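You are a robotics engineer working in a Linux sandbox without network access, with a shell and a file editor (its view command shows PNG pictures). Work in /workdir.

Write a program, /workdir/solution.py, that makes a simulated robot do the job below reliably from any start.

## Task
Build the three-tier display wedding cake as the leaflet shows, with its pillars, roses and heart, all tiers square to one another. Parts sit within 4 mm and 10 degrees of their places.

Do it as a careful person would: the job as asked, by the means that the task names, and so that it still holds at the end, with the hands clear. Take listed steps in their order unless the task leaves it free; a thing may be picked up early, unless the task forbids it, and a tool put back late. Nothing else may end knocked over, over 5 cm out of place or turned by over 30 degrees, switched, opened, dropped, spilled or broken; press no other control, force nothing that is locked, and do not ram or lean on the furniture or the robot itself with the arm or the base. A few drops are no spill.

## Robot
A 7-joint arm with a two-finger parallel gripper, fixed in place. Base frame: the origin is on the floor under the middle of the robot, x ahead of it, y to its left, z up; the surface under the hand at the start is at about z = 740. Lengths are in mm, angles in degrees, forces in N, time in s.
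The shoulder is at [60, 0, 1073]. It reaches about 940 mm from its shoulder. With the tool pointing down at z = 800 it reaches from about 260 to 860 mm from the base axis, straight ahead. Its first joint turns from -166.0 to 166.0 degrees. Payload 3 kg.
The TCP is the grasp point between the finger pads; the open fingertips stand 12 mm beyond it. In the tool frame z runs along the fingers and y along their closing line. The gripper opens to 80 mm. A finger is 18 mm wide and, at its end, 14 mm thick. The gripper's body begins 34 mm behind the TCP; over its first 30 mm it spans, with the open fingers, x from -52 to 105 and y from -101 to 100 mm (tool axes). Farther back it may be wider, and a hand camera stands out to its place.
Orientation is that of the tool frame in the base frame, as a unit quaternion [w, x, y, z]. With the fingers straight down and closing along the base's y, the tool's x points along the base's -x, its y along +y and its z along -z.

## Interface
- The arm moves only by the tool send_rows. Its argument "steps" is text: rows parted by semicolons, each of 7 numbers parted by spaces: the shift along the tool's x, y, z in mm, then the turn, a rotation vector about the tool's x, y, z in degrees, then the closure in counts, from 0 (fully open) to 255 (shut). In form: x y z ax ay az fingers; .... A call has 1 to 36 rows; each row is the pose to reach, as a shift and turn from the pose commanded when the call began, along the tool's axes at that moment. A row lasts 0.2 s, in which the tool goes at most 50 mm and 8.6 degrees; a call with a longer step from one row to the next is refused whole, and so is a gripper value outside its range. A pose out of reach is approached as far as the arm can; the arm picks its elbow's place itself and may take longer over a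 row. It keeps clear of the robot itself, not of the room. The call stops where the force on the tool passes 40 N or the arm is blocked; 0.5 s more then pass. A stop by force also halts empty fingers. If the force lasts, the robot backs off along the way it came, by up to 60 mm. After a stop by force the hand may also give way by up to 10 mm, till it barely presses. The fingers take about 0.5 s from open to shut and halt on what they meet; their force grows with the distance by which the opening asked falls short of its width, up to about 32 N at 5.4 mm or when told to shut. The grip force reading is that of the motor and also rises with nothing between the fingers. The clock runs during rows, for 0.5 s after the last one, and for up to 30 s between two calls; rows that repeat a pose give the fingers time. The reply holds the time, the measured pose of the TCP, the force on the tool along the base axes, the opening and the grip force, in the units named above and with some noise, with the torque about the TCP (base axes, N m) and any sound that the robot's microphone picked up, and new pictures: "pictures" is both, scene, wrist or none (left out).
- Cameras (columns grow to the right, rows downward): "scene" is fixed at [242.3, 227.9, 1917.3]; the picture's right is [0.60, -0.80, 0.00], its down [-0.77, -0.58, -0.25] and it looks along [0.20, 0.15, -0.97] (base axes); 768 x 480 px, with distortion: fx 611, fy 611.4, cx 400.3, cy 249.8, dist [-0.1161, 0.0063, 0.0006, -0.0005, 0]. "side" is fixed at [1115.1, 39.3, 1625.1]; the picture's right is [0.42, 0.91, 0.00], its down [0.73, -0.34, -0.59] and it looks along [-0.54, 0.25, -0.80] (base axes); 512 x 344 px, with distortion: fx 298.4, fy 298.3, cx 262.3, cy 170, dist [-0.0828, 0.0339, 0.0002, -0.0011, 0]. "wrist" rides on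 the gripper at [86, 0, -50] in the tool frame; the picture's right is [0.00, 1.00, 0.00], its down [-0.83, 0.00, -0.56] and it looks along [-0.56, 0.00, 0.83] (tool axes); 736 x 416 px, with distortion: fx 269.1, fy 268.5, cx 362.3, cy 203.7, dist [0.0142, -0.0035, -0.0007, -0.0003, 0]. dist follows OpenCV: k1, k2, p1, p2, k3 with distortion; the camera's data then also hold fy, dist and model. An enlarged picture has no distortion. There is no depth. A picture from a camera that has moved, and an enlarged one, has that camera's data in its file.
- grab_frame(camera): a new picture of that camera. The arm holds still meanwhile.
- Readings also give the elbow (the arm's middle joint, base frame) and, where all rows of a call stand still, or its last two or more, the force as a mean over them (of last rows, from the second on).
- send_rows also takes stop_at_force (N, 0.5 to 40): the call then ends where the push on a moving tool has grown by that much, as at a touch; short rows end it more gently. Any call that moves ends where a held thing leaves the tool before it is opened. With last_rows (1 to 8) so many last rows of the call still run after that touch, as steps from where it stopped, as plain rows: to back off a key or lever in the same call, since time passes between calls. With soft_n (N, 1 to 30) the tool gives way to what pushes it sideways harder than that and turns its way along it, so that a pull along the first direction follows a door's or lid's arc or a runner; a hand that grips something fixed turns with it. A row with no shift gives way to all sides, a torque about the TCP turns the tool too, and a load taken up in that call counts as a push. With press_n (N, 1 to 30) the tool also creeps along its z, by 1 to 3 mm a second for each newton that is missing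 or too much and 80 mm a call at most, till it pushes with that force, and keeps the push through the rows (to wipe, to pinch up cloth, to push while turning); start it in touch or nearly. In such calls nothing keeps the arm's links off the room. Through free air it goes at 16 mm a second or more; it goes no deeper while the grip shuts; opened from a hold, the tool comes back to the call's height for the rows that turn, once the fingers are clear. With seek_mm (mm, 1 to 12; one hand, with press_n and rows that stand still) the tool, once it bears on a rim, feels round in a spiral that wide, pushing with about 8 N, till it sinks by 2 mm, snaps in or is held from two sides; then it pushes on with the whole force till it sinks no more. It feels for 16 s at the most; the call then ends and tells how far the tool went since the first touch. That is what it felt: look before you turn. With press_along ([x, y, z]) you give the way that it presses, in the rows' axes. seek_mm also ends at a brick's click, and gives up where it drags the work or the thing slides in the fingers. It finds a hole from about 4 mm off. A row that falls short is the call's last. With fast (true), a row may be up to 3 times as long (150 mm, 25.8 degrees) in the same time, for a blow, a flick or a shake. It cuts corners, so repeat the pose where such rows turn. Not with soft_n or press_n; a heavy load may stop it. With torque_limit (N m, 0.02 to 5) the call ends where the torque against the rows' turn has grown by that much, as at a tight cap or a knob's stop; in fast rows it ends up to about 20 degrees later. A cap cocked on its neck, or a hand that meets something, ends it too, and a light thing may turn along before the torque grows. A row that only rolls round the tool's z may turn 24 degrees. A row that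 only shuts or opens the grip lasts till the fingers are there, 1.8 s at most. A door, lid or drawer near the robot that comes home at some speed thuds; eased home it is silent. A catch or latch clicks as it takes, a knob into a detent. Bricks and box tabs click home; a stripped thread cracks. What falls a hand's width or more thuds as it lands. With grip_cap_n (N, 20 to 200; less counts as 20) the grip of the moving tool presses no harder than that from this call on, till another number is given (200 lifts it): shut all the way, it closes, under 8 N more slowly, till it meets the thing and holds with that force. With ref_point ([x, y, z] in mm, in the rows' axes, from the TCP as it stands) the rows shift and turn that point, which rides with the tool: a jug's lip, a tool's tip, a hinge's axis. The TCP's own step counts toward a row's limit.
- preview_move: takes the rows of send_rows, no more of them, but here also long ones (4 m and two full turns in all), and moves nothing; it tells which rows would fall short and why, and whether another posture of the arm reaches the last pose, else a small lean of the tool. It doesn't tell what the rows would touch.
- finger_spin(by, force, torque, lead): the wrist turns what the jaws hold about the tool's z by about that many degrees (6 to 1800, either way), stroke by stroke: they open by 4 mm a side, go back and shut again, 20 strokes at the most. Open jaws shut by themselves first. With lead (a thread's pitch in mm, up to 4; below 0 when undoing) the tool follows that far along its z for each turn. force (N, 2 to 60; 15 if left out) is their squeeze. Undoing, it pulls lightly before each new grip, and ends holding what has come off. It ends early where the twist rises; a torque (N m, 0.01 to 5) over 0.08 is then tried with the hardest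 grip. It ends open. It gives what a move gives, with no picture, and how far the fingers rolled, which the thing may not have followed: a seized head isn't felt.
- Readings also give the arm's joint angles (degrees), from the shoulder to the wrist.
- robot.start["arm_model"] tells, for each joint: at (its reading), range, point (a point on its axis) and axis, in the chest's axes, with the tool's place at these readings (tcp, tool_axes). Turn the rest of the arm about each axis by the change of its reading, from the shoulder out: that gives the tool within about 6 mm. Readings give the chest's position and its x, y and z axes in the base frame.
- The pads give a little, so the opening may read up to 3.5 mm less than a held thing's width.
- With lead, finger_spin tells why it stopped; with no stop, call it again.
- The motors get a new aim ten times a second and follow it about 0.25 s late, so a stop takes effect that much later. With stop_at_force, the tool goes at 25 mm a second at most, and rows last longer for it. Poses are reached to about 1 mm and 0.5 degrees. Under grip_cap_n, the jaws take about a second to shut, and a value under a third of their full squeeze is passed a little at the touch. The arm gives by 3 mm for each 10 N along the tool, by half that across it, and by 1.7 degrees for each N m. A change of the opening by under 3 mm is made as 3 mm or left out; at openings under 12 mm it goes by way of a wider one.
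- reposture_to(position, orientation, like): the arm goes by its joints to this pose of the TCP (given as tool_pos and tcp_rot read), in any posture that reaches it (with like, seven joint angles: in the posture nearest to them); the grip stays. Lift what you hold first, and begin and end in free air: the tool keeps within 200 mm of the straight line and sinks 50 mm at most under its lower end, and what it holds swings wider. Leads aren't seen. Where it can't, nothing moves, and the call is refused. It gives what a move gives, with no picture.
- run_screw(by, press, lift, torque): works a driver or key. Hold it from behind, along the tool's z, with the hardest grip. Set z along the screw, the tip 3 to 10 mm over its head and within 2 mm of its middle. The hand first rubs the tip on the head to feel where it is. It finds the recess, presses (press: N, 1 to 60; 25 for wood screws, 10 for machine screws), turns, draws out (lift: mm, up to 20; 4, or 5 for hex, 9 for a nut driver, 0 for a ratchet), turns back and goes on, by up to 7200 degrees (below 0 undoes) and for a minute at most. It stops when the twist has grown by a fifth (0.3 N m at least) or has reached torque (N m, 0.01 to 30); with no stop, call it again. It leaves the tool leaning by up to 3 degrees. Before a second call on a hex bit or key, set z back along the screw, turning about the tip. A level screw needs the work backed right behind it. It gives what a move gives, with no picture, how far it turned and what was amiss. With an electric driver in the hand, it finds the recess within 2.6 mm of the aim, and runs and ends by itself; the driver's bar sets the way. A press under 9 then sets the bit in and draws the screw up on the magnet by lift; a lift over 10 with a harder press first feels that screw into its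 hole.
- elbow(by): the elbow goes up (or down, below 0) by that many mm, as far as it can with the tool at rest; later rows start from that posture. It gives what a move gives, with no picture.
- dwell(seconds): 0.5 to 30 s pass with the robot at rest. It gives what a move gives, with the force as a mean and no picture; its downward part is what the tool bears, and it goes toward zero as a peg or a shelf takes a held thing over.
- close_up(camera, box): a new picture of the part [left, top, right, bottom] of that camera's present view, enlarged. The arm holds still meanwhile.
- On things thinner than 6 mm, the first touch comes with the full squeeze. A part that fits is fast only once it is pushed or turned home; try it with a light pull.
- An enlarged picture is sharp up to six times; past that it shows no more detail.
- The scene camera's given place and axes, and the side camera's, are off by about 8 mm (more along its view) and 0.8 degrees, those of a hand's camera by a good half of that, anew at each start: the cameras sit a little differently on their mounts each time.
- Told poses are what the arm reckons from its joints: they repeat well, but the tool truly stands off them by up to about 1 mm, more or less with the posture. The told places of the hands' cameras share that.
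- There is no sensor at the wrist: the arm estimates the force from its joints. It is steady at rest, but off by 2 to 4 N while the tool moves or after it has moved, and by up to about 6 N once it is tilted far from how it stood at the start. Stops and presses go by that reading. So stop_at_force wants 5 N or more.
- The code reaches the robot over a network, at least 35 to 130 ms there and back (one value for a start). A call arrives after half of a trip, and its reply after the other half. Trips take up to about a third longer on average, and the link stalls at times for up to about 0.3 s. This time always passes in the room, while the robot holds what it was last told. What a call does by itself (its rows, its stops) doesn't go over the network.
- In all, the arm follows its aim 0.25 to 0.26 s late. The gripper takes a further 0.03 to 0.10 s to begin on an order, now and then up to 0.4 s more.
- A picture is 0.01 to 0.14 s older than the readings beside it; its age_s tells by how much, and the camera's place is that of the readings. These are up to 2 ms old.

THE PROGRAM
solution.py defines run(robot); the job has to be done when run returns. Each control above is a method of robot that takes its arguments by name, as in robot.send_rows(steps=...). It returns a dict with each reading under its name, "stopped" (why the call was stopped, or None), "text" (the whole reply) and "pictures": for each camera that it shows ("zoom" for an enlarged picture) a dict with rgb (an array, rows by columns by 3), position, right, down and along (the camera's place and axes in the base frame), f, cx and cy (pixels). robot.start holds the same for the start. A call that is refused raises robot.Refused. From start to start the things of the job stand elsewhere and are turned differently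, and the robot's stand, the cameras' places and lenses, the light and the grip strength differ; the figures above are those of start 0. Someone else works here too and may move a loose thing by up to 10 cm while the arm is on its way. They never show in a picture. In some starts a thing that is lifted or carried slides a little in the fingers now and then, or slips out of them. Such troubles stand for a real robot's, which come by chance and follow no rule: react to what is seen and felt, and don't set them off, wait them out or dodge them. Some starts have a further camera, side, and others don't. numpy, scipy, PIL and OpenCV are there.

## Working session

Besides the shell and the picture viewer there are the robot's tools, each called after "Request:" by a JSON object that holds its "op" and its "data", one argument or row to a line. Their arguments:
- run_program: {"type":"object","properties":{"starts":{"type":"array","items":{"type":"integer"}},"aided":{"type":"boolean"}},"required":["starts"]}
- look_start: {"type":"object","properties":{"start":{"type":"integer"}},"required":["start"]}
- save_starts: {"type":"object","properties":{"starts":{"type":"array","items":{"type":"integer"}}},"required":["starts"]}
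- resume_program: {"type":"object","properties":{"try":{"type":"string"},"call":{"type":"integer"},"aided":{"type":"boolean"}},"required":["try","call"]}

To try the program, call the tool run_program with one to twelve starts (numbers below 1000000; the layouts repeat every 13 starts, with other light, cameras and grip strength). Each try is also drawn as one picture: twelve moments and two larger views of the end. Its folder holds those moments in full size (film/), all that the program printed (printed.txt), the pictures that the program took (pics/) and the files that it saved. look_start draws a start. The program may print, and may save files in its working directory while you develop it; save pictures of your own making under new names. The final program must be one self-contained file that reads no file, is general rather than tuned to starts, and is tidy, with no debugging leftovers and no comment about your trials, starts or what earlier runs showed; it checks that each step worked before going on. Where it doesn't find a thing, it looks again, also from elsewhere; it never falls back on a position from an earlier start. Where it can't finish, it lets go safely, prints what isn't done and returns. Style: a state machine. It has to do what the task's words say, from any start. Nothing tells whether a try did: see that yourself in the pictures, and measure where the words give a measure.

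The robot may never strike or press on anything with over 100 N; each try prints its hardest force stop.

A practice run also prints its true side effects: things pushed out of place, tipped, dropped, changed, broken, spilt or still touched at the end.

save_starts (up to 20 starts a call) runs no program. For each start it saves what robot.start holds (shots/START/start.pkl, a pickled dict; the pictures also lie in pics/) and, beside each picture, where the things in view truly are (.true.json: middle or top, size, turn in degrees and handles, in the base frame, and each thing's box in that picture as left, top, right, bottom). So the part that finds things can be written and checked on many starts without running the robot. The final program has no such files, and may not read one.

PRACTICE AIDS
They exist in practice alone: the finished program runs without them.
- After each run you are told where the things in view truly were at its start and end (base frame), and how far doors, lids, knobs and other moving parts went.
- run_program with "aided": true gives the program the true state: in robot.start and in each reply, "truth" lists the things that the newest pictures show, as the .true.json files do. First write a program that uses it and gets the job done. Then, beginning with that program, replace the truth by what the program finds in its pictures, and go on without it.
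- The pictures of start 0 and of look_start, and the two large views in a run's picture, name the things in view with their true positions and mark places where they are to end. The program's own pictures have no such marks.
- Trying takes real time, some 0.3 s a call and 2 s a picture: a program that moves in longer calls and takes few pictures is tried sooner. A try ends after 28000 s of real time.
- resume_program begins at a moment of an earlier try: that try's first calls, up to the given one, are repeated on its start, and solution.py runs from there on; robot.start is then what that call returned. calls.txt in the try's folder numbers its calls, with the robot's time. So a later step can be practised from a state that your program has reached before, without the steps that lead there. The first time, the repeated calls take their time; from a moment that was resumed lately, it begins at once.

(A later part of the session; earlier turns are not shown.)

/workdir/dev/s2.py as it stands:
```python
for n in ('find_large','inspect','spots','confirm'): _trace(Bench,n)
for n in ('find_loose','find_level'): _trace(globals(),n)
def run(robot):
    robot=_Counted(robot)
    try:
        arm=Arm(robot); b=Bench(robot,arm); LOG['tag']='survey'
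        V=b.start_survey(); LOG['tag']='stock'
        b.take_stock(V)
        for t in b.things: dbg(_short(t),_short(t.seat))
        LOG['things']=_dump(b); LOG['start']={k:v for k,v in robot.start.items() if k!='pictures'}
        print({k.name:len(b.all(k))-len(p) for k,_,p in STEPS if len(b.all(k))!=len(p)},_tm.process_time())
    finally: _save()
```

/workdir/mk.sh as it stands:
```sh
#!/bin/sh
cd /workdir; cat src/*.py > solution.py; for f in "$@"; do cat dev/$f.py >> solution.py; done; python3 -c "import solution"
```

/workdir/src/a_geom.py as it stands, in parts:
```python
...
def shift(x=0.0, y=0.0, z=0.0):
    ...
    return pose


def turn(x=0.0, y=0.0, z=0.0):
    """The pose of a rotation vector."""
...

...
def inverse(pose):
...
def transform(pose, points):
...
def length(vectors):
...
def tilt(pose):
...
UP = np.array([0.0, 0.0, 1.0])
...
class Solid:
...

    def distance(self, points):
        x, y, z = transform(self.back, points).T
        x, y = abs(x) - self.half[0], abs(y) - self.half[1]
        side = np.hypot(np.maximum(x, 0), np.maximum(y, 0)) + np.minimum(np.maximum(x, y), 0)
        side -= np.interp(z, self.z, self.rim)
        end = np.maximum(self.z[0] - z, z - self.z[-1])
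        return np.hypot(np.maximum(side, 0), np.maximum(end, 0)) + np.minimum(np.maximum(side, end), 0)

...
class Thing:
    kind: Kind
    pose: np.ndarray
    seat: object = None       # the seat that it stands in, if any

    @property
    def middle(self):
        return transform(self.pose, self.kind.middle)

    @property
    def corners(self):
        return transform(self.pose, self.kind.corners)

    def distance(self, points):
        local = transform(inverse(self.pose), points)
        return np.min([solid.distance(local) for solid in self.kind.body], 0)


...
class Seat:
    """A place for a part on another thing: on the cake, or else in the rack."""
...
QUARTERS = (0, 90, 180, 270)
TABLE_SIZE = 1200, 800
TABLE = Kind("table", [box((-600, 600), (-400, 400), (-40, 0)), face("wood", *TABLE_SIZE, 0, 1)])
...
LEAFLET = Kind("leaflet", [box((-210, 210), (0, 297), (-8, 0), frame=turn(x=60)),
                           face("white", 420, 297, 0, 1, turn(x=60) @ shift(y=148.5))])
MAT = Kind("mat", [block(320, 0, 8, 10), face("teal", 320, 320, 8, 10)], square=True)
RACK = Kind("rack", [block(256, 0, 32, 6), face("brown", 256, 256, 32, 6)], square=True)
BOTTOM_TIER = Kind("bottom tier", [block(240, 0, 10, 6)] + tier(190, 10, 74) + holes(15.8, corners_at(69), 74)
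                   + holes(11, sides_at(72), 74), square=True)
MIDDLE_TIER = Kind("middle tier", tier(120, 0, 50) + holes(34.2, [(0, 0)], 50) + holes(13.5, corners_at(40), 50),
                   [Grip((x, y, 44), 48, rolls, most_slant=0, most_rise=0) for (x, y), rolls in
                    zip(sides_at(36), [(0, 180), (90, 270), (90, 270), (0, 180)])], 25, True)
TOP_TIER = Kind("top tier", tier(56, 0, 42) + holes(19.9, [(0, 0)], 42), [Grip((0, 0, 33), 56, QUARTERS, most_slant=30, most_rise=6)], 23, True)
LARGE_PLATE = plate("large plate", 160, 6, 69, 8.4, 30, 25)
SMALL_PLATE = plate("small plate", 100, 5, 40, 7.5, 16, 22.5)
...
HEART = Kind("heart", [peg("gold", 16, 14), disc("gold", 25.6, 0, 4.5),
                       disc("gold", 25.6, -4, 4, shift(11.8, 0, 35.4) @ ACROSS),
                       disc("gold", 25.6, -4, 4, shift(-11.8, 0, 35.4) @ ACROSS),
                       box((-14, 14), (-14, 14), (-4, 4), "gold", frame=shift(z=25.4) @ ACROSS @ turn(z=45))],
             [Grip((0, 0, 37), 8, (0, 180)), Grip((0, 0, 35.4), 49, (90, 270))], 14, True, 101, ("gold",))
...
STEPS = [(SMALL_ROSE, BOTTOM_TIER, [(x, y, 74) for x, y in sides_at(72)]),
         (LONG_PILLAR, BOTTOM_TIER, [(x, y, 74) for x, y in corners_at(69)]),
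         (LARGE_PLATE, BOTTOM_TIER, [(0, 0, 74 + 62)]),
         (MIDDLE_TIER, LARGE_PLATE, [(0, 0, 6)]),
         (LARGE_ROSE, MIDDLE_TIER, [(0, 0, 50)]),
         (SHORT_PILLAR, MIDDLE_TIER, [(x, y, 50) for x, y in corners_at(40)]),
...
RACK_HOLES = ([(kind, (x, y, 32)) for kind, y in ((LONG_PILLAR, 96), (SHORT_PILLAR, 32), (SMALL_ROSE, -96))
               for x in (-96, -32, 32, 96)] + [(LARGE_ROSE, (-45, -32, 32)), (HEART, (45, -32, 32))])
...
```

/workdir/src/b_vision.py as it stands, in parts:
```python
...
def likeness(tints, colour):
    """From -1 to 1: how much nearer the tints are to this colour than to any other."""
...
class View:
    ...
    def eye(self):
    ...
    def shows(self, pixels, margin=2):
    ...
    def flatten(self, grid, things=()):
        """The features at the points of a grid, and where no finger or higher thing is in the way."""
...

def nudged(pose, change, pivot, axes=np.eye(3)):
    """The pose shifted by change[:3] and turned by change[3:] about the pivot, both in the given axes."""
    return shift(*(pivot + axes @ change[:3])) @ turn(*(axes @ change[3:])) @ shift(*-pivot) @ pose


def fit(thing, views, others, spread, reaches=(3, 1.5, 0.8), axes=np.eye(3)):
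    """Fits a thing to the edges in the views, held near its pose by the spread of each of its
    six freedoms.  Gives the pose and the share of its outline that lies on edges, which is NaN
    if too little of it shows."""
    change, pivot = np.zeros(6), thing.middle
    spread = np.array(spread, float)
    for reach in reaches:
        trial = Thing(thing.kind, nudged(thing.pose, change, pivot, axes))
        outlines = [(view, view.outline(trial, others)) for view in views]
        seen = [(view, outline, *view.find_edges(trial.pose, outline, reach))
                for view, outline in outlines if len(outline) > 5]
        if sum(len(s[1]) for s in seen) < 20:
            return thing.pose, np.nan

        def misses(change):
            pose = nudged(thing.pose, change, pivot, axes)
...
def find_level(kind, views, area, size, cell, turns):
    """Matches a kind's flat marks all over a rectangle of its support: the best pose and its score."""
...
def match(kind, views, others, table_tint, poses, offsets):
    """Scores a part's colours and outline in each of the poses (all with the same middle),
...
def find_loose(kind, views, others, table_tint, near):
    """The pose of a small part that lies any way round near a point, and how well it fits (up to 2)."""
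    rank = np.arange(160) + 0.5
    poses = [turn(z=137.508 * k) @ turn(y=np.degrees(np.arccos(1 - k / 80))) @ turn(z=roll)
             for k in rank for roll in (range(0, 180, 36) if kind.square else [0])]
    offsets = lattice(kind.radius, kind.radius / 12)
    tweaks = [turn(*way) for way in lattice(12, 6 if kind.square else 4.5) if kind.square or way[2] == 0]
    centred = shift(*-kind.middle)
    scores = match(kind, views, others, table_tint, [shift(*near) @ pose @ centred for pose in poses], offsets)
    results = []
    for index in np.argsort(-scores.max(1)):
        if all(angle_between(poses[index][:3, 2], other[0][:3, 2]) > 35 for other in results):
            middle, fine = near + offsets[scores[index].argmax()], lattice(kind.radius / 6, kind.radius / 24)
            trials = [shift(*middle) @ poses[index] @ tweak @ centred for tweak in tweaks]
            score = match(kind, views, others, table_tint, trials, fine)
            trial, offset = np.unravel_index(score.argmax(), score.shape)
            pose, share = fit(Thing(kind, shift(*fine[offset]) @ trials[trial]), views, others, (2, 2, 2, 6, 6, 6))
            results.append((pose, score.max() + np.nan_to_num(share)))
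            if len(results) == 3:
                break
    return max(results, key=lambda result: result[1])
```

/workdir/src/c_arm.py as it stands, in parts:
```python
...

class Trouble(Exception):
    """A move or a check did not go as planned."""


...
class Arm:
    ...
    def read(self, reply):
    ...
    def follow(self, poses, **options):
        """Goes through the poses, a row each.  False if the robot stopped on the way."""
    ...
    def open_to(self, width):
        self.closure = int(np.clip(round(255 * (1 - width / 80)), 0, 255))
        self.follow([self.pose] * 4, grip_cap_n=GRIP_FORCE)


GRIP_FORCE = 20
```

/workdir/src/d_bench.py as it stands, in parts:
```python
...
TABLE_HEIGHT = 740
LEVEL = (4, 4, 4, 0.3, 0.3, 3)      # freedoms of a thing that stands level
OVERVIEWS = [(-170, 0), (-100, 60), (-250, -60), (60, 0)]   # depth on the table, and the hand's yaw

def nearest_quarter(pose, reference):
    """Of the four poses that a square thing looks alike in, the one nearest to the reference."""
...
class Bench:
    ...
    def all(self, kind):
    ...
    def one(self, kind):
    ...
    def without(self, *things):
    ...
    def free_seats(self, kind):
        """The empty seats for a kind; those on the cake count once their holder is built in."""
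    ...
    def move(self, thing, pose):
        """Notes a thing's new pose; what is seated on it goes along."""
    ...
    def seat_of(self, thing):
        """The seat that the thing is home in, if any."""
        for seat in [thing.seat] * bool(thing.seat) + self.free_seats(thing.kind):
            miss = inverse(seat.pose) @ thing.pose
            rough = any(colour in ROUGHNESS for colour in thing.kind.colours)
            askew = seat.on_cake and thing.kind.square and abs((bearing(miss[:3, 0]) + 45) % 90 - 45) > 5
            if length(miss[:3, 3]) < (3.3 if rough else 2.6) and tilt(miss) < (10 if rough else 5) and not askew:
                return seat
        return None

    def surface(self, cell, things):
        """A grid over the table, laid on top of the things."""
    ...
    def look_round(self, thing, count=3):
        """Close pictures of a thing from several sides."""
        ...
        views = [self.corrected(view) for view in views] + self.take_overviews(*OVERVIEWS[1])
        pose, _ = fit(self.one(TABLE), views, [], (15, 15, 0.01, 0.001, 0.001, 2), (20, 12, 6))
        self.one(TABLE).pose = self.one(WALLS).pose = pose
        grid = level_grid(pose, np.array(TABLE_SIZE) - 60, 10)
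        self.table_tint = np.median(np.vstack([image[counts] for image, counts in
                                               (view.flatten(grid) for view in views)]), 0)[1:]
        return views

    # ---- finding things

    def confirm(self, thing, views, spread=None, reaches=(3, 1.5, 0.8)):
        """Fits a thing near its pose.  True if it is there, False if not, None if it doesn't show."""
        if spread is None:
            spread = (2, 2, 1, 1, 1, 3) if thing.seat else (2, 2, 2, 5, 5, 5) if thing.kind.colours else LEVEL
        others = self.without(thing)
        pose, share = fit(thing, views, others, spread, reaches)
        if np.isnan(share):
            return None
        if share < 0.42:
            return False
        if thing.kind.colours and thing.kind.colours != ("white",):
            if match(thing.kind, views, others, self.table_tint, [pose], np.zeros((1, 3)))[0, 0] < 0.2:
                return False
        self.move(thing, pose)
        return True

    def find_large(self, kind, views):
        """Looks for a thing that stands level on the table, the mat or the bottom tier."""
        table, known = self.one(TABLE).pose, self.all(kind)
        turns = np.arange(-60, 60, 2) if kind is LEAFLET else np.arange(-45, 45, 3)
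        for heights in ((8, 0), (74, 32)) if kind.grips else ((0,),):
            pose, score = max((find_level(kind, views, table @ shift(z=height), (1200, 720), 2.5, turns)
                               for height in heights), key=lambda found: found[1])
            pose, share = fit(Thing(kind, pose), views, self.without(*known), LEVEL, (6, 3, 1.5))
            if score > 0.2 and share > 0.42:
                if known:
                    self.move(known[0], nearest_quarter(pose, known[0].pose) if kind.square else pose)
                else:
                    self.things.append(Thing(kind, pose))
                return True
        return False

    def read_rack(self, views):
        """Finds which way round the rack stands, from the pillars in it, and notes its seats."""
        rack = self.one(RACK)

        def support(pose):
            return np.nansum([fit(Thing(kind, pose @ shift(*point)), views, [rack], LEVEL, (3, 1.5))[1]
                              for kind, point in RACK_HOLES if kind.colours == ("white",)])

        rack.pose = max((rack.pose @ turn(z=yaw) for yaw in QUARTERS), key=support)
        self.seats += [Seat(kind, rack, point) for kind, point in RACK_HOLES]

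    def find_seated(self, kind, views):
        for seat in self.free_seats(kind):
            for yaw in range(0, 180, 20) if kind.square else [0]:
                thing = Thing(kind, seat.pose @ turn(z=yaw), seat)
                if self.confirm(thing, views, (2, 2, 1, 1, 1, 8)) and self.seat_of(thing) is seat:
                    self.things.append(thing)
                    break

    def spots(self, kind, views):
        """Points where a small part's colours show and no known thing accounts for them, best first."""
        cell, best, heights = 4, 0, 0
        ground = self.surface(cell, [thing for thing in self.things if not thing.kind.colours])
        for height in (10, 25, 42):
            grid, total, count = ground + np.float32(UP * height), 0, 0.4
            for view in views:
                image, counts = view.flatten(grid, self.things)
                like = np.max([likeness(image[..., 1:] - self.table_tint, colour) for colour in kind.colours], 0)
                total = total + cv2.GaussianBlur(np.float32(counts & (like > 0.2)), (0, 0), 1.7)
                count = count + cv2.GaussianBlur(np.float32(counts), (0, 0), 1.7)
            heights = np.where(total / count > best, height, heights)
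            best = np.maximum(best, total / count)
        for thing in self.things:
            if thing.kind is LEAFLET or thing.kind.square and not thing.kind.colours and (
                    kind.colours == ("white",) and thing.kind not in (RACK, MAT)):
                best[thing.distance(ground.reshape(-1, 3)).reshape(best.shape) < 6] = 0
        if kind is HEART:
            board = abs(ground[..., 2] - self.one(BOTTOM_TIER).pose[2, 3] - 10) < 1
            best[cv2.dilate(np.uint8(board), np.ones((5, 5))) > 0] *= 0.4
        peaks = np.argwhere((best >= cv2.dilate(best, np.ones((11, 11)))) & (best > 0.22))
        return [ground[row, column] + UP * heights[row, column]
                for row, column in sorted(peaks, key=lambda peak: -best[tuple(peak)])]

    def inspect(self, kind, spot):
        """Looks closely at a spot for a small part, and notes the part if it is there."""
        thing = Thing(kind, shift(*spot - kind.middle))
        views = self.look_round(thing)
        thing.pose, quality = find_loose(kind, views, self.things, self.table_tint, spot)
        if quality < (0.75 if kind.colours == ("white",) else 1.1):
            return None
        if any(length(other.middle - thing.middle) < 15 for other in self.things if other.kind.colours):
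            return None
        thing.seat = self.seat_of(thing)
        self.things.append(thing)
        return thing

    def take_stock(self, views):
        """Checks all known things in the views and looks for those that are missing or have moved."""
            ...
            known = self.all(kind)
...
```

```bash
cd /workdir && for s in 0 4; do grep -v '^\S* \S* \S* confirm' runs/010_start$s/debug.txt | cut -c1-260; done
```

```text
[1 v0 cpu2] find_level table, [v?], [417.7 246.8 740. ] yaw 0.0 tilt 0.0, [2400, 2400], 8, arr -> [[601.7 526.8 740. ] yaw 133.5 tilt 0.0, 0.40]
[7 v3 cpu3] find_level bottom tier, [v0, v1, v2], [597.08 525.65 741.9 ] yaw -45.6 tilt 0.0, [1200, 800], 3, arr -> [[495.28 396.63 741.91] yaw -42.6 tilt 0.0, 0.50]
[23 v8 cpu4] find_level bottom tier, [v3], [495.28 396.63 741.91] yaw -42.6 tilt 0.0, [300, 300], 1.50, [-6.  -4.5 -3.  -1.5  0.   1.5  3.   4.5  6. ] -> [[493.17 396.55 741.91] yaw -44.1 tilt 0.0, 0.41]
[23 v8 cpu4] find_level bottom tier, [v4], [495.28 396.63 741.91] yaw -42.6 tilt 0.0, [300, 300], 1.50, [-6.  -4.5 -3.  -1.5  0.   1.5  3.   4.5  6. ] -> [[489.94 397.48 741.91] yaw -45.6 tilt 0.0, 0.44]
[23 v8 cpu4] find_level bottom tier, [v5], [495.28 396.63 741.91] yaw -42.6 tilt 0.0, [300, 300], 1.50, [-6.  -4.5 -3.  -1.5  0.   1.5  3.   4.5  6. ] -> [[492.15 395.44 741.91] yaw -45.6 tilt 0.0, 0.46]
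[23 v8 cpu4] find_level bottom tier, [v6], [495.28 396.63 741.91] yaw -42.6 tilt 0.0, [300, 300], 1.50, [-6.  -4.5 -3.  -1.5  0.   1.5  3.   4.5  6. ] -> [[495.2  398.76 741.91] yaw -45.6 tilt 0.0, 0.39]
[23 v8 cpu4] find_level bottom tier, [v7], [495.28 396.63 741.91] yaw -42.6 tilt 0.0, [300, 300], 1.50, [-6.  -4.5 -3.  -1.5  0.   1.5  3.   4.5  6. ] -> [[494.   401.89 741.91] yaw -45.6 tilt 0.0, 0.43]
[30 v11 cpu6] find_level leaflet, [v0, v1, v2, v8, v9, v10], [602.67 509.2  740.42] yaw -45.0 tilt 0.0, [1200, 720], 2.50, arr -> [[862.38 323.38 740.43] yaw -45.0 tilt 0.0, 0.72]
[30 v11 cpu6] find_large , leaflet, [v0, v1, v2, v8, v9, v10] -> True
[30 v11 cpu7] find_level rack, [v0, v1, v2, v8, v9, v10], [602.67 509.2  740.42] yaw -45.0 tilt 0.0, [1200, 720], 2.50, arr -> [[259.78 576.66 740.42] yaw -45.0 tilt 0.0, 0.40]
[30 v11 cpu7] find_large , rack, [v0, v1, v2, v8, v9, v10] -> True
[30 v11 cpu8] find_level mat, [v0, v1, v2, v8, v9, v10], [602.67 509.2  740.42] yaw -45.0 tilt 0.0, [1200, 720], 2.50, arr -> [[724.36 153.78 740.44] yaw -36.0 tilt 0.0, 0.59]
[30 v11 cpu8] find_large , mat, [v0, v1, v2, v8, v9, v10] -> True
[30 v11 cpu8] find_level large plate, [v0, v1, v2, v8, v9, v10], [602.67 509.2  748.42] yaw -45.0 tilt 0.0, [1200, 720], 2.50, arr -> [[830.44 171.38 748.44] yaw -36.0 tilt 0.0, 0.71]
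[30 v11 cpu9] find_level large plate, [v0, v1, v2, v8, v9, v10], [602.67 509.2  740.42] yaw -45.0 tilt 0.0, [1200, 720], 2.50, arr -> [[833.98 171.37 740.44] yaw -36.0 tilt 0.0, 0.65]
[30 v11 cpu9] find_large , large plate, [v0, v1, v2, v8, v9, v10] -> True
[30 v11 cpu9] find_level middle tier, [v0, v1, v2, v8, v9, v10], [602.67 509.2  748.42] yaw -45.0 tilt 0.0, [1200, 720], 2.50, arr -> [[595.3  134.45 748.44] yaw -36.0 tilt 0.0, 0.69]
[30 v11 cpu10] find_level middle tier, [v0, v1, v2, v8, v9, v10], [602.67 509.2  740.42] yaw -45.0 tilt 0.0, [1200, 720], 2.50, arr -> [[597.06 132.68 740.44] yaw -36.0 tilt 0.0, 0.64]
[30 v11 cpu10] find_large , middle tier, [v0, v1, v2, v8, v9, v10] -> True
[30 v11 cpu11] find_level small plate, [v0, v1, v2, v8, v9, v10], [602.67 509.2  748.42] yaw -45.0 tilt 0.0, [1200, 720], 2.50, arr -> [[692.46  51.28 748.45] yaw -39.0 tilt 0.0, 0.60]
[30 v11 cpu11] find_level small plate, [v0, v1, v2, v8, v9, v10], [602.67 509.2  740.42] yaw -45.0 tilt 0.0, [1200, 720], 2.50, arr -> [[694.22  49.51 740.45] yaw -39.0 tilt 0.0, 0.54]
[30 v11 cpu11] find_large , small plate, [v0, v1, v2, v8, v9, v10] -> True
[30 v11 cpu12] find_level top tier, [v0, v1, v2, v8, v9, v10], [602.67 509.2  748.42] yaw -45.0 tilt 0.0, [1200, 720], 2.50, arr -> [[736.86 311.11 748.43] yaw -75.0 tilt 0.0, 0.73]
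[30 v11 cpu12] find_level top tier, [v0, v1, v2, v8, v9, v10], [602.67 509.2  740.42] yaw -45.0 tilt 0.0, [1200, 720], 2.50, arr -> [[740.4  314.64 740.43] yaw -75.0 tilt 0.0, 0.70]
[30 v11 cpu12] find_large , top tier, [v0, v1, v2, v8, v9, v10] -> True
[30 v11 cpu21] spots , small rose, [v0, v1, v2, v8, v9, v10] -> [[215.16 489.72 796.02], [353.72 447.18 765.43], [339.5  353.85 750.43], [ 45.58 636.94 750.42], [498.05 546.06 761.29], [605.38 364.95 776.29], [560.09 314.08 761.29]]
[36 v14 cpu24] find_loose small rose, [v11, v12, v13], .., [ 0.16 -0.15], [353.72 447.18 765.43] -> [[345.25 457.29 756.04] yaw -19.8 tilt 88.8, 1.60]
[36 v14 cpu24] inspect , small rose, [353.72 447.18 765.43] -> <small rose [345.25 457.29 756.04] yaw -19.8 tilt 88.8>
[42 v17 cpu27] find_loose small rose, [v14, v15, v16], .., [ 0.16 -0.15], [339.5  353.85 750.43] -> [[349.03 345.88 753.92] yaw 125.2 tilt 75.9, 1.62]
[42 v17 cpu27] inspect , small rose, [339.5  353.85 750.43] -> <small rose [349.03 345.88 753.92] yaw 125.2 tilt 75.9>
[48 v20 cpu31] find_loose small rose, [v17, v18, v19], .., [ 0.16 -0.15], [ 45.58 636.94 750.42] -> [[ 52.23 635.82 762.31] yaw 152.9 tilt 179.4, 1.55]
[48 v20 cpu31] inspect , small rose, [ 45.58 636.94 750.42] -> <small rose [ 52.23 635.82 762.31] yaw 152.9 tilt 179.4>
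[48 v20 cpu31] spots , long pillar, [v0, v1, v2, v8, v9, v10] -> [[876.57 -59.53 782.45], [525.91  19.95 782.45], [288.51 257.73 782.44], [291.34 254.9  782.44], [294.17 252.07 782.44], [296.99 249.24 782.44], [299.82 246.41 782.44]]
[57 v23 cpu34] find_loose long pillar, [v20, v21, v22], .., [ 0.16 -0.15], [876.57 -59.53 782.45] -> [[891.06 -65.63 741.13] yaw 53.6 tilt 80.9, 1.42]
[57 v23 cpu34] inspect , long pillar, [876.57 -59.53 782.45] -> <long pillar [891.06 -65.63 741.13] yaw 53.6 tilt 80.9>
[63 v26 cpu36] find_loose long pillar, [v23, v24, v25], .., [ 0.16 -0.15], [525.91  19.95 782.45] -> [[494.83   6.91 755.05] yaw -85.1 tilt 57.3, 1.25]
[63 v26 cpu36] inspect , long pillar, [525.91  19.95 782.45] -> <long pillar [494.83   6.91 755.05] yaw -85.1 tilt 57.3>
[71 v29 cpu39] find_loose long pillar, [v26, v27, v28], .., [ 0.16 -0.15], [288.51 257.73 782.44] -> [[274.21 235.6  787.48] yaw 135.7 tilt 108.1, 1.48]
[71 v29 cpu39] inspect , long pillar, [288.51 257.73 782.44] -> <long pillar [274.21 235.6  787.48] yaw 135.7 tilt 108.1>
[71 v29 cpu40] spots , large rose, [v0, v1, v2, v8, v9, v10] -> [[201.1  588.73 796.02], [498.05 546.06 761.29], [ 71.03 634.09 782.42], [605.38 364.95 776.29], [560.09 314.08 761.29]]
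[78 v32 cpu43] find_loose large rose, [v29, v30, v31], .., [ 0.16 -0.15], [201.1  588.73 796.02] -> [[199.29 587.09 774.52] yaw 36.8 tilt 9.2, 1.70]
[78 v32 cpu43] inspect , large rose, [201.1  588.73 796.02] -> <large rose [199.29 587.09 774.52] yaw 36.8 tilt 9.2>
[78 v32 cpu43] spots , short pillar, [v0, v1, v2, v8, v9, v10] -> [[876.57 -59.53 782.45], [525.91  19.95 782.45], [288.51 257.73 782.44], [291.34 254.9  782.44], [294.17 252.07 782.44], [296.99 249.24 782.44], [299.82 246.41 782.44]]
[86 v35 cpu46] find_loose short pillar, [v32, v33, v34], .., [ 0.16 -0.15], [876.57 -59.53 782.45] -> [[918.71 -65.24 768.74] yaw 19.5 tilt 123.4, 1.15]
[86 v35 cpu46] inspect , short pillar, [876.57 -59.53 782.45] -> <short pillar [918.71 -65.24 768.74] yaw 19.5 tilt 123.4>
[92 v38 cpu49] find_loose short pillar, [v35, v36, v37], .., [ 0.16 -0.15], [525.91  19.95 782.45] -> [[498.84   4.12 762.32] yaw -64.4 tilt 71.1, 1.31]
[92 v38 cpu49] inspect , short pillar, [525.91  19.95 782.45] -> None
[100 v41 cpu51] find_loose short pillar, [v38, v39, v40], .., [ 0.16 -0.15], [288.51 257.73 782.44] -> [[308.23 217.34 782.52] yaw 136.3 tilt 69.1, 1.48]
[100 v41 cpu51] inspect , short pillar, [288.51 257.73 782.44] -> None
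[109 v44 cpu54] find_loose short pillar, [v41, v42, v43], .., [ 0.16 -0.15], [291.34 254.9  782.44] -> [[290.48 234.01 796.09] yaw 145.8 tilt 127.5, 1.46]
[109 v44 cpu54] inspect , short pillar, [291.34 254.9  782.44] -> None
[117 v47 cpu56] find_loose short pillar, [v44, v45, v46], .., [ 0.16 -0.15], [294.17 252.07 782.44] -> [[289.08 226.92 797.02] yaw 144.6 tilt 127.2, 1.47]
[117 v47 cpu56] inspect , short pillar, [294.17 252.07 782.44] -> None
[123 v50 cpu59] find_loose short pillar, [v47, v48, v49], .., [ 0.16 -0.15], [296.99 249.24 782.44] -> [[317.21 209.19 788.59] yaw 161.1 tilt 46.8, 1.46]
[123 v50 cpu59] inspect , short pillar, [296.99 249.24 782.44] -> <short pillar [317.21 209.19 788.59] yaw 161.1 tilt 46.8>
[129 v53 cpu62] find_loose short pillar, [v50, v51, v52], .., [ 0.16 -0.15], [299.82 246.41 782.44] -> [[287.64 240.77 787.67] yaw 138.7 tilt 80.2, 1.08]
[129 v53 cpu62] inspect , short pillar, [299.82 246.41 782.44] -> <short pillar [287.64 240.77 787.67] yaw 138.7 tilt 80.2>
[129 v53 cpu62] <table [602.67 509.2  740.42] yaw -45.0 tilt 0.0> None
[129 v53 cpu62] <walls [602.67 509.2  740.42] yaw -45.0 tilt 0.0> None
[129 v53 cpu62] <bottom tier [491.68 399.71 740.71] yaw -45.0 tilt 0.3> None
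[129 v53 cpu62] <leaflet [856.33 323.92 745.4 ] yaw -44.4 tilt 0.5> None
[129 v53 cpu62] <rack [255.  578.9 738.3] yaw -43.5 tilt 0.3> None
[129 v53 cpu62] <mat [722.24 153.08 740.7 ] yaw -34.9 tilt 1.0> None
[129 v53 cpu62] <large plate [830.36 171.52 747.05] yaw -35.2 tilt 0.3> None
[129 v53 cpu62] <middle tier [595.99 134.85 747.59] yaw -35.2 tilt 0.1> None
[129 v53 cpu62] <small plate [693.03  51.57 746.94] yaw -38.4 tilt 0.1> None
[129 v53 cpu62] <top tier [737.36 311.97 747.76] yaw -75.4 tilt 0.3> None
[129 v53 cpu62] <small rose [212.9  487.97 772.26] yaw -39.7 tilt 1.1> seat(rack,(32, -96, 32))
[129 v53 cpu62] <long pillar [251.67 713.99 772.97] yaw -43.1 tilt 0.5> seat(rack,(-96, 96, 32))
[129 v53 cpu62] <short pillar [207.61 667.5  772.96] yaw -42.0 tilt 0.6> seat(rack,(-96, 32, 32))
[129 v53 cpu62] <heart [265.74 524.04 772.44] yaw -43.8 tilt 0.9> seat(rack,(45, -32, 32))
[129 v53 cpu62] <small rose [345.25 457.29 756.04] yaw -19.8 tilt 88.8> None
[129 v53 cpu62] <small rose [349.03 345.88 753.92] yaw 125.2 tilt 75.9> None
[129 v53 cpu62] <small rose [ 52.23 635.82 762.31] yaw 152.9 tilt 179.4> None
[129 v53 cpu62] <long pillar [891.06 -65.63 741.13] yaw 53.6 tilt 80.9> None
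[129 v53 cpu62] <long pillar [494.83   6.91 755.05] yaw -85.1 tilt 57.3> None
[129 v53 cpu62] <long pillar [274.21 235.6  787.48] yaw 135.7 tilt 108.1> None
[129 v53 cpu62] <large rose [199.29 587.09 774.52] yaw 36.8 tilt 9.2> None
[129 v53 cpu62] <short pillar [918.71 -65.24 768.74] yaw 19.5 tilt 123.4> None
[129 v53 cpu62] <short pillar [317.21 209.19 788.59] yaw 161.1 tilt 46.8> None
[129 v53 cpu62] <short pillar [287.64 240.77 787.67] yaw 138.7 tilt 80.2> None
[1 v0 cpu2] find_level table, [v?], [ 70.2 369.  740. ] yaw 0.0 tilt 0.0, [2400, 2400], 8, arr -> [[662.2 561.  740. ] yaw 135.0 tilt 0.0, 0.43]
[8 v3 cpu3] find_level bottom tier, [v0, v1, v2], [663.4  561.89 741.92] yaw -44.7 tilt 0.0, [1200, 800], 3, arr -> [[557.05 471.56 741.89] yaw -44.7 tilt 0.0, 0.71]
[24 v8 cpu4] find_level bottom tier, [v3], [557.05 471.56 741.89] yaw -44.7 tilt 0.0, [300, 300], 1.50, [-6.  -4.5 -3.  -1.5  0.   1.5  3.   4.5  6. ] -> [[558.09 472.62 741.89] yaw -44.7 tilt 0.0, 0.48]
[24 v8 cpu4] find_level bottom tier, [v4], [557.05 471.56 741.89] yaw -44.7 tilt 0.0, [300, 300], 1.50, [-6.  -4.5 -3.  -1.5  0.   1.5  3.   4.5  6. ] -> [[554.83 488.52 741.89] yaw -44.7 tilt 0.0, 0.54]
[24 v8 cpu4] find_level bottom tier, [v5], [557.05 471.56 741.89] yaw -44.7 tilt 0.0, [300, 300], 1.50, [-6.  -4.5 -3.  -1.5  0.   1.5  3.   4.5  6. ] -> [[554.93 469.42 741.89] yaw -44.7 tilt 0.0, 0.33]
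[24 v8 cpu4] find_level bottom tier, [v6], [557.05 471.56 741.89] yaw -44.7 tilt 0.0, [300, 300], 1.50, [-6.  -4.5 -3.  -1.5  0.   1.5  3.   4.5  6. ] -> [[568.7  472.67 741.89] yaw -43.2 tilt 0.0, 0.48]
[24 v8 cpu4] find_level bottom tier, [v7], [557.05 471.56 741.89] yaw -44.7 tilt 0.0, [300, 300], 1.50, [-6.  -4.5 -3.  -1.5  0.   1.5  3.   4.5  6. ] -> [[572.87 487.54 741.89] yaw -44.7 tilt 0.0, 0.46]
[30 v11 cpu6] find_level leaflet, [v0, v1, v2, v8, v9, v10], [660.1  567.39 740.99] yaw -45.1 tilt 0.0, [1200, 720], 2.50, arr -> [[932.03 411.28 741.05] yaw -57.1 tilt 0.0, 0.72]
[30 v11 cpu6] find_large , leaflet, [v0, v1, v2, v8, v9, v10] -> True
[30 v11 cpu7] find_level rack, [v0, v1, v2, v8, v9, v10], [660.1  567.39 740.99] yaw -45.1 tilt 0.0, [1200, 720], 2.50, arr -> [[345.6  652.87 740.92] yaw -45.1 tilt 0.0, 0.40]
[30 v11 cpu7] find_large , rack, [v0, v1, v2, v8, v9, v10] -> True
[30 v11 cpu7] find_level mat, [v0, v1, v2, v8, v9, v10], [660.1  567.39 740.99] yaw -45.1 tilt 0.0, [1200, 720], 2.50, arr -> [[763.71 226.   740.99] yaw -45.1 tilt 0.0, 0.45]
[30 v11 cpu7] find_large , mat, [v0, v1, v2, v8, v9, v10] -> True
[30 v11 cpu8] find_level large plate, [v0, v1, v2, v8, v9, v10], [660.1  567.39 748.99] yaw -45.1 tilt 0.0, [1200, 720], 2.50, arr -> [[894.47 197.46 749.02] yaw -60.1 tilt 0.0, 0.73]
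[30 v11 cpu8] find_level large plate, [v0, v1, v2, v8, v9, v10], [660.1  567.39 740.99] yaw -45.1 tilt 0.0, [1200, 720], 2.50, arr -> [[901.54 197.44 741.03] yaw -60.1 tilt 0.0, 0.61]
[30 v11 cpu9] find_large , large plate, [v0, v1, v2, v8, v9, v10] -> True
[30 v11 cpu9] find_level middle tier, [v0, v1, v2, v8, v9, v10], [660.1  567.39 748.99] yaw -45.1 tilt 0.0, [1200, 720], 2.50, arr -> [[631.09 213.89 748.96] yaw -90.1 tilt 0.0, 0.74]
[30 v11 cpu10] find_level middle tier, [v0, v1, v2, v8, v9, v10], [660.1  567.39 740.99] yaw -45.1 tilt 0.0, [1200, 720], 2.50, arr -> [[631.1  213.89 740.96] yaw -3.1 tilt 0.0, 0.60]
[30 v11 cpu10] find_large , middle tier, [v0, v1, v2, v8, v9, v10] -> True
[30 v11 cpu10] find_level small plate, [v0, v1, v2, v8, v9, v10], [660.1  567.39 748.99] yaw -45.1 tilt 0.0, [1200, 720], 2.50, arr -> [[729.8   65.2  748.97] yaw -42.1 tilt 0.0, 0.70]
[30 v11 cpu11] find_level small plate, [v0, v1, v2, v8, v9, v10], [660.1  567.39 740.99] yaw -45.1 tilt 0.0, [1200, 720], 2.50, arr -> [[731.57  63.43 740.97] yaw -42.1 tilt 0.0, 0.55]
[30 v11 cpu11] find_large , small plate, [v0, v1, v2, v8, v9, v10] -> True
[30 v11 cpu11] find_level top tier, [v0, v1, v2, v8, v9, v10], [660.1  567.39 748.99] yaw -45.1 tilt 0.0, [1200, 720], 2.50, arr -> [[721.62 395.79 749.  ] yaw -33.1 tilt 0.0, 0.76]
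[30 v11 cpu12] find_level top tier, [v0, v1, v2, v8, v9, v10], [660.1  567.39 740.99] yaw -45.1 tilt 0.0, [1200, 720], 2.50, arr -> [[725.16 399.32 741.  ] yaw -33.1 tilt 0.0, 0.67]
[30 v11 cpu12] find_large , top tier, [v0, v1, v2, v8, v9, v10] -> True
[30 v11 cpu23] spots , small rose, [v0, v1, v2, v8, v9, v10] -> [[298.06 568.12 796.2 ], [252.89 607.81 796.2 ], [145.38 591.05 750.87], [379.82 435.02 750.91], [659.82 425.97 761.64], [588.96 349.74 761.64], [298.24 652.97 781.2 ]]
[36 v14 cpu26] find_loose small rose, [v11, v12, v13], .., [ 0.16 -0.2 ], [145.38 591.05 750.87] -> [[142.68 588.74 762.57] yaw 152.9 tilt 178.5, 1.53]
[36 v14 cpu26] inspect , small rose, [145.38 591.05 750.87] -> <small rose [142.68 588.74 762.57] yaw 152.9 tilt 178.5>
[43 v17 cpu29] find_loose small rose, [v14, v15, v16], .., [ 0.16 -0.2 ], [379.82 435.02 750.91] -> [[381.99 435.79 762.43] yaw 149.5 tilt 178.8, 1.45]
[43 v17 cpu29] inspect , small rose, [379.82 435.02 750.91] -> <small rose [381.99 435.79 762.43] yaw 149.5 tilt 178.8>
[43 v17 cpu30] spots , long pillar, [v0, v1, v2, v8, v9, v10] -> [[596.87  64.06 765.94], [565.82  95.23 765.93], [201.68 460.83 765.87], [164.99 497.67 750.86], [238.38 423.99 782.88], [419.03 242.6  782.91], [817.68 159.78 797.45]]
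[50 v20 cpu32] find_loose long pillar, [v17, v18, v19], .., [ 0.16 -0.2 ], [596.87  64.06 765.94] -> [[606.38  22.84 770.65] yaw -41.0 tilt 97.2, 1.34]
[50 v20 cpu32] inspect , long pillar, [596.87  64.06 765.94] -> <long pillar [606.38  22.84 770.65] yaw -41.0 tilt 97.2>
[56 v23 cpu35] find_loose long pillar, [v20, v21, v22], .., [ 0.16 -0.2 ], [565.82  95.23 765.93] -> [[530.96  76.02 741.11] yaw -67.6 tilt 61.8, 1.30]
[56 v23 cpu35] inspect , long pillar, [565.82  95.23 765.93] -> <long pillar [530.96  76.02 741.11] yaw -67.6 tilt 61.8>
[56 v23 cpu35] spots , short pillar, [v0, v1, v2, v8, v9, v10] -> [[596.87  64.06 765.94], [565.82  95.23 765.93], [201.68 460.83 765.87], [164.99 497.67 750.86], [238.38 423.99 782.88], [419.03 242.6  782.91], [817.68 159.78 797.45]]
[63 v26 cpu38] find_loose short pillar, [v23, v24, v25], .., [ 0.16 -0.2 ], [596.87  64.06 765.94] -> [[577.1   10.55 767.17] yaw -95.6 tilt 100.4, 1.24]
[63 v26 cpu38] inspect , short pillar, [596.87  64.06 765.94] -> <short pillar [577.1   10.55 767.17] yaw -95.6 tilt 100.4>
[70 v29 cpu41] find_loose short pillar, [v26, v27, v28], .., [ 0.16 -0.2 ], [565.82  95.23 765.93] -> [[534.81  71.47 748.2 ] yaw -52.8 tilt 64.1, 1.28]
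[70 v29 cpu41] inspect , short pillar, [565.82  95.23 765.93] -> None
[77 v32 cpu44] find_loose short pillar, [v29, v30, v31], .., [ 0.16 -0.2 ], [201.68 460.83 765.87] -> [[189.07 433.94 755.2 ] yaw -49.1 tilt 94.5, 1.47]
[77 v32 cpu44] inspect , short pillar, [201.68 460.83 765.87] -> <short pillar [189.07 433.94 755.2 ] yaw -49.1 tilt 94.5>
[85 v35 cpu46] find_loose short pillar, [v32, v33, v34], .., [ 0.16 -0.2 ], [164.99 497.67 750.86] -> [[118.92 493.24 740.49] yaw 150.8 tilt 116.8, 1.26]
[85 v35 cpu46] inspect , short pillar, [164.99 497.67 750.86] -> <short pillar [118.92 493.24 740.49] yaw 150.8 tilt 116.8>
[85 v35 cpu47] spots , heart, [v0, v1, v2, v8, v9, v10] -> [[210.87 808.71 750.9 ], [673.88 383.51 782.98], [416.69 483.03 761.64], [617.17 315.75 782.96], [719.13 383.42 833.15], [574.73 307.35 782.95], [495.7  392.36 761.64]]
[93 v38 cpu54] find_loose heart, [v35, v36, v37], .., [ 0.16 -0.2 ], [210.87 808.71 750.9 ] -> [[221.18 787.32 754.12] yaw -153.2 tilt 102.0, 1.67]
[93 v38 cpu54] inspect , heart, [210.87 808.71 750.9 ] -> <heart [221.18 787.32 754.12] yaw -153.2 tilt 102.0>
[93 v38 cpu54] <table [660.1  567.39 740.99] yaw -45.1 tilt 0.0> None
[93 v38 cpu54] <walls [660.1  567.39 740.99] yaw -45.1 tilt 0.0> None
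[93 v38 cpu54] <bottom tier [563.12 481.81 741.3 ] yaw -44.9 tilt 0.1> None
[93 v38 cpu54] <leaflet [927.44 408.5  746.75] yaw -56.9 tilt 0.1> None
[93 v38 cpu54] <rack [339.87 657.76 738.33] yaw -45.1 tilt 0.3> None
[93 v38 cpu54] <mat [761.26 225.73 743.3 ] yaw -45.4 tilt 1.1> None
[93 v38 cpu54] <large plate [895.59 196.87 749.23] yaw -60.0 tilt 0.2> None
[93 v38 cpu54] <middle tier [630.9  214.79 749.09] yaw -91.6 tilt 0.1> None
[93 v38 cpu54] <small plate [729.55  66.52 749.14] yaw -43.0 tilt 0.3> None
[93 v38 cpu54] <top tier [721.93 396.51 749.06] yaw -34.1 tilt 0.2> None
[93 v38 cpu54] <small rose [249.13 614.23 771.32] yaw -45.6 tilt 1.0> seat(rack,(-32, -96, 32))
[93 v38 cpu54] <small rose [293.93 568.9  771.68] yaw -44.8 tilt 0.5> seat(rack,(32, -96, 32))
[93 v38 cpu54] <long pillar [339.87 792.91 772.92] yaw -45.5 tilt 1.2> seat(rack,(-96, 96, 32))
[93 v38 cpu54] <long pillar [385.07 747.81 772.8 ] yaw -48.0 tilt 1.0> seat(rack,(-32, 96, 32))
[93 v38 cpu54] <large rose [284.93 669.33 769.94] yaw -44.1 tilt 1.4> seat(rack,(-45, -32, 32))
[93 v38 cpu54] <short pillar [294.66 747.85 772.95] yaw -46.3 tilt 0.9> seat(rack,(-96, 32, 32))
[93 v38 cpu54] <small rose [142.68 588.74 762.57] yaw 152.9 tilt 178.5> None
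[93 v38 cpu54] <small rose [381.99 435.79 762.43] yaw 149.5 tilt 178.8> None
[93 v38 cpu54] <long pillar [606.38  22.84 770.65] yaw -41.0 tilt 97.2> None
[93 v38 cpu54] <long pillar [530.96  76.02 741.11] yaw -67.6 tilt 61.8> None
[93 v38 cpu54] <short pillar [577.1   10.55 767.17] yaw -95.6 tilt 100.4> None
[93 v38 cpu54] <short pillar [189.07 433.94 755.2 ] yaw -49.1 tilt 94.5> None
[93 v38 cpu54] <short pillar [118.92 493.24 740.49] yaw 150.8 tilt 116.8> None
[93 v38 cpu54] <heart [221.18 787.32 754.12] yaw -153.2 tilt 102.0> None
```

```bash
cd /workdir && python3 - <<'EOF'
import re
def sub(f,a,b,n=1):
    s=open(f).read(); assert s.count(a)>=1,(f,a); open(f,'w').write(s.replace(a,b) if n==0 else s.replace(a,b,n))
# fit about a frame
sub('src/b_vision.py','''def nudged(pose, change, pivot, axes=np.eye(3)):
    """The pose shifted by change[:3] and turned by change[3:] about the pivot, both in the given axes."""
    return shift(*(pivot + axes @ change[:3])) @ turn(*(axes @ change[3:])) @ shift(*-pivot) @ pose


def fit(thing, views, others, spread, reaches=(3, 1.5, 0.8), axes=np.eye(3)):
    """Fits a thing to the edges in the views, held near its pose by the spread of each of its
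    six freedoms.  Gives the pose and the share of its outline that lies on edges, which is NaN
    if too little of it shows."""
    change, pivot = np.zeros(6), thing.middle
    spread = np.array(spread, float)
''','''def nudged(pose, change, frame):
    """The pose shifted by change[:3] and turned by change[3:], both in the frame."""
    return frame @ shift(*change[:3]) @ turn(*change[3:]) @ inverse(frame) @ pose


def fit(thing, views, others, spread, reaches=(3, 1.5, 0.8), frame=None):
    """Fits a thing to the edges in the views, held near its pose by the spread of each of its six
    freedoms (in the frame, or else about its middle).  Gives the pose and the share of its outline
    that lies on edges, which is NaN if too little of it shows."""
    change, spread = np.zeros(6), np.array(spread, float)
    frame = shift(*thing.middle) if frame is None else frame
''')
sub('src/b_vision.py','change, pivot, axes)','change, frame)',0)
sub('src/b_vision.py','''    """The pose of a small part that lies any way round near a point, and how well it fits (up to 2)."""''','''    """The pose of a small part that lies any way round near a point, its match and its share of edges."""''')
sub('src/b_vision.py','results.append((pose, score.max() + np.nan_to_num(share)))','results.append((pose, score.max(), np.nan_to_num(share)))')
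sub('src/b_vision.py','return max(results, key=lambda result: result[1])','return max(results, key=lambda result: result[1] + result[2])')

sub('src/d_bench.py','''LEVEL = (4, 4, 4, 0.3, 0.3, 3)      # freedoms of a thing that stands level
''','''
# How far a fit may stray in x, y, z and in the turns about them.
STANDING = (4, 4, 0.15, 0.03, 0.03, 3)
SEATED = (2, 2, 0.7, 0.7, 0.7, 3)
RESTING = (4, 4, 3, 1, 1, 3)
LOOSE = (3, 3, 3, 6, 6, 6)
IN_PLACE = (1, 1, 0.3, 0.1, 0.1, 0.5)
''')
sub('src/d_bench.py','''            if length(miss[:3, 3]) < (3.3 if rough else 2.6) and''','''            if length(miss[:3, 3]) < (2.6 + 0.7 * rough if seat.on_cake else 4.5) and''')
sub('src/d_bench.py',''' and tilt(miss) < (10 if rough else 5) and not askew:''',''' and tilt(miss) < 5 + 5 * rough and not askew:''')
s=open('src/d_bench.py').read()
i=s.index('    # ---- finding things')
s=s[:i]+'''    # ---- finding things

    def sight(self, thing, views, spread, reaches=(3, 1.5, 0.8)):
        """Fits a thing near its pose.  Gives whether it is there (None if it doesn't show) and its pose."""
        others = self.without(thing)
        pose, share = fit(thing, views, others, spread, reaches)
        if np.isnan(share):
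            return None, pose
        if share > 0.42 and thing.kind.colours not in ((), ("white",)):
            return bool(match(thing.kind, views, others, self.table_tint, [pose], np.zeros((1, 3)))[0, 0] > 0.2), pose
        return share > 0.42, pose

    def confirm(self, thing, views, spread, reaches=(3, 1.5, 0.8)):
        """As sight, but notes the pose of a thing that is there."""
        there, pose = self.sight(thing, views, spread, reaches)
        if there:
            self.move(thing, pose)
        return there

    def find_large(self, kind, views):
        """Looks for a thing that stands level on the table, or for a part on the mat or something higher."""
        table, known = self.one(TABLE).pose, self.all(kind)
        turns = np.arange(-60, 60, 2) if kind is LEAFLET else np.arange(-45, 45, 3)
        for heights in ((8, 0), (74, 32)) if kind.grips else ((0,),):
            pose, score = max((find_level(kind, views, table @ shift(z=height), (1200, 720), 2.5, turns)
                               for height in heights), key=lambda found: found[1])
            pose, share = fit(Thing(kind, pose), views, self.without(*known),
                              RESTING if kind.grips else STANDING, (6, 3, 1.5))
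            if score > 0.2 and share > 0.42:
                if known:
                    self.move(known[0], nearest_quarter(pose, known[0].pose) if kind.square else pose)
                else:
                    self.things.append(Thing(kind, pose))
                return True
        return False

    def read_rack(self, views):
        """Finds which way round the rack stands, from the pillars in it, and notes its seats."""
        rack = self.one(RACK)

        def support(pose):
            return np.nansum([fit(Thing(kind, pose @ shift(*point)), views, [rack], SEATED, (3, 1.5))[1]
                              for kind, point in RACK_HOLES if kind.colours == ("white",)])

        rack.pose = max((rack.pose @ turn(z=yaw) for yaw in QUARTERS), key=support)
        self.seats += [Seat(kind, rack, point) for kind, point in RACK_HOLES]

    def find_seated(self, kind, views):
        for seat in self.free_seats(kind):
            for yaw in range(0, 180, 20) if kind.square else [0]:
                thing = Thing(kind, seat.pose @ turn(z=yaw), seat)
                if self.confirm(thing, views, SEATED[:5] + (8,)) and self.seat_of(thing) is seat:
                    self.things.append(thing)
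                    break

    def spots(self, kind, views):
        """Points where a small part's colours show and no known thing accounts for them, best first."""
        cell, best, heights, table = 4, 0, 0, self.one(TABLE).pose
        ground = self.surface(cell, [thing for thing in self.things if not thing.kind.colours])
        for height in (10, 25, 42):
            grid, total, count = ground + np.float32(UP * height), 0, 0.4
            for view in views:
                image, counts = view.flatten(grid, self.things)
                behind = view.eye + (grid - view.eye) * (view.eye[2] - table[2, 3]) / (view.eye[2] - grid[..., 2:])
                counts &= (abs(transform(inverse(table), behind)[..., :2]) < np.array(TABLE_SIZE) / 2 - 8).all(-1)
                like = np.max([likeness(image[..., 1:] - self.table_tint, colour) for colour in kind.colours], 0)
                total = total + cv2.GaussianBlur(np.float32(counts & (like > 0.2)), (0, 0), 1.7)
                count = count + cv2.GaussianBlur(np.float32(counts), (0, 0), 1.7)
            heights = np.where(total / count > best, height, heights)
            best = np.maximum(best, total / count)
        for thing in self.things:
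            if thing.kind is LEAFLET or thing.kind.square and not thing.kind.colours and (
                    kind.colours == ("white",) and thing.kind not in (RACK, MAT)):
                best[thing.distance(ground.reshape(-1, 3)).reshape(best.shape) < 6] = 0
        if kind is HEART:
            board = abs(ground[..., 2] - self.one(BOTTOM_TIER).pose[2, 3] - 10) < 1
            best[cv2.dilate(np.uint8(board), np.ones((5, 5))) > 0] *= 0.4
        spots = []
        while best.max() > 0.22 and len(spots) < 8:
            peak = np.unravel_index(best.argmax(), best.shape)
            spots.append(ground[peak] + UP * heights[peak])
            best[length(ground[..., :2] - spots[-1][:2]) < 28] = 0
        return spots

    def inspect(self, kind, spot):
        """Looks closely at a spot for a small part, and notes the part if it is there."""
        thing = Thing(kind, shift(*spot - kind.middle))
        views = self.look_round(thing)
        thing.pose, score, share = find_loose(kind, views, self.things, self.table_tint, spot)
        if score < 0.35 or share < 0.6 or any(length(other.middle - thing.middle) < 15
                                              for other in self.things if other.kind.colours):
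            return None
        thing.seat = self.seat_of(thing)
        self.things.append(thing)
        return thing

    def take_stock(self, views):
        """Checks all known things in the views and looks for those that are missing or have moved."""
        for kind in (BOTTOM_TIER, LEAFLET, RACK, MAT, LARGE_PLATE, MIDDLE_TIER, SMALL_PLATE, TOP_TIER):
            known = self.all(kind)
            if known and (known[0].seat or self.sight(known[0], views, IN_PLACE)[0] is not False):
                continue
            if not self.find_large(kind, views) and kind.grips:
                self.things = self.without(*known)
        if self.all(RACK) and all(seat.on_cake for seat in self.seats):
            self.read_rack(views)
        for kind, holder, points in STEPS:
            for thing in self.all(holder):
                if not any(seat.kind is kind and seat.holder is thing for seat in self.seats):
                    self.seats = [seat for seat in self.seats if seat.kind is not kind or not seat.on_cake]
                    self.seats += [Seat(kind, thing, point) for point in points]
        small = [(kind, len(points)) for kind, _, points in STEPS if kind.colours]
        self.things = self.without(*[thing for thing in self.things if thing.kind.colours and not thing.built_in
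                                     and self.sight(thing, views, SEATED)[0] is False])
        for kind, count in small:
            if len(self.all(kind)) < count:
                self.find_seated(kind, views)
        for kind, count in small:
            for spot in self.spots(kind, views)[:count + 3] if len(self.all(kind)) < count else []:
                if len(self.all(kind)) < count and all(thing.distance(spot[None])[0] > 5 for thing in self.all(kind)):
                    self.inspect(kind, spot)
'''
open('src/d_bench.py','w').write(s)
sub('src/a_geom.py','''    def distance(self, points):
        local = transform(inverse(self.pose), points)''','''    @property
    def built_in(self):
        return self.seat is not None and self.seat.on_cake

    def distance(self, points):
        local = transform(inverse(self.pose), points)''')
sub('src/c_arm.py','''        self.follow([self.pose] * 4, grip_cap_n=GRIP_FORCE)


GRIP_FORCE = 20''','''        self.follow([self.pose] * 4, grip_cap_n=GRIP_FORCE)''')
sub('src/c_arm.py','''class Trouble(Exception):''','''GRIP_FORCE = 20


class Trouble(Exception):''')
EOF
sed -i "s/'spots','confirm'/'spots','sight'/" dev/s2.py; ./mk.sh log s2; rm -f debug.txt
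```

```text
(no output)
```

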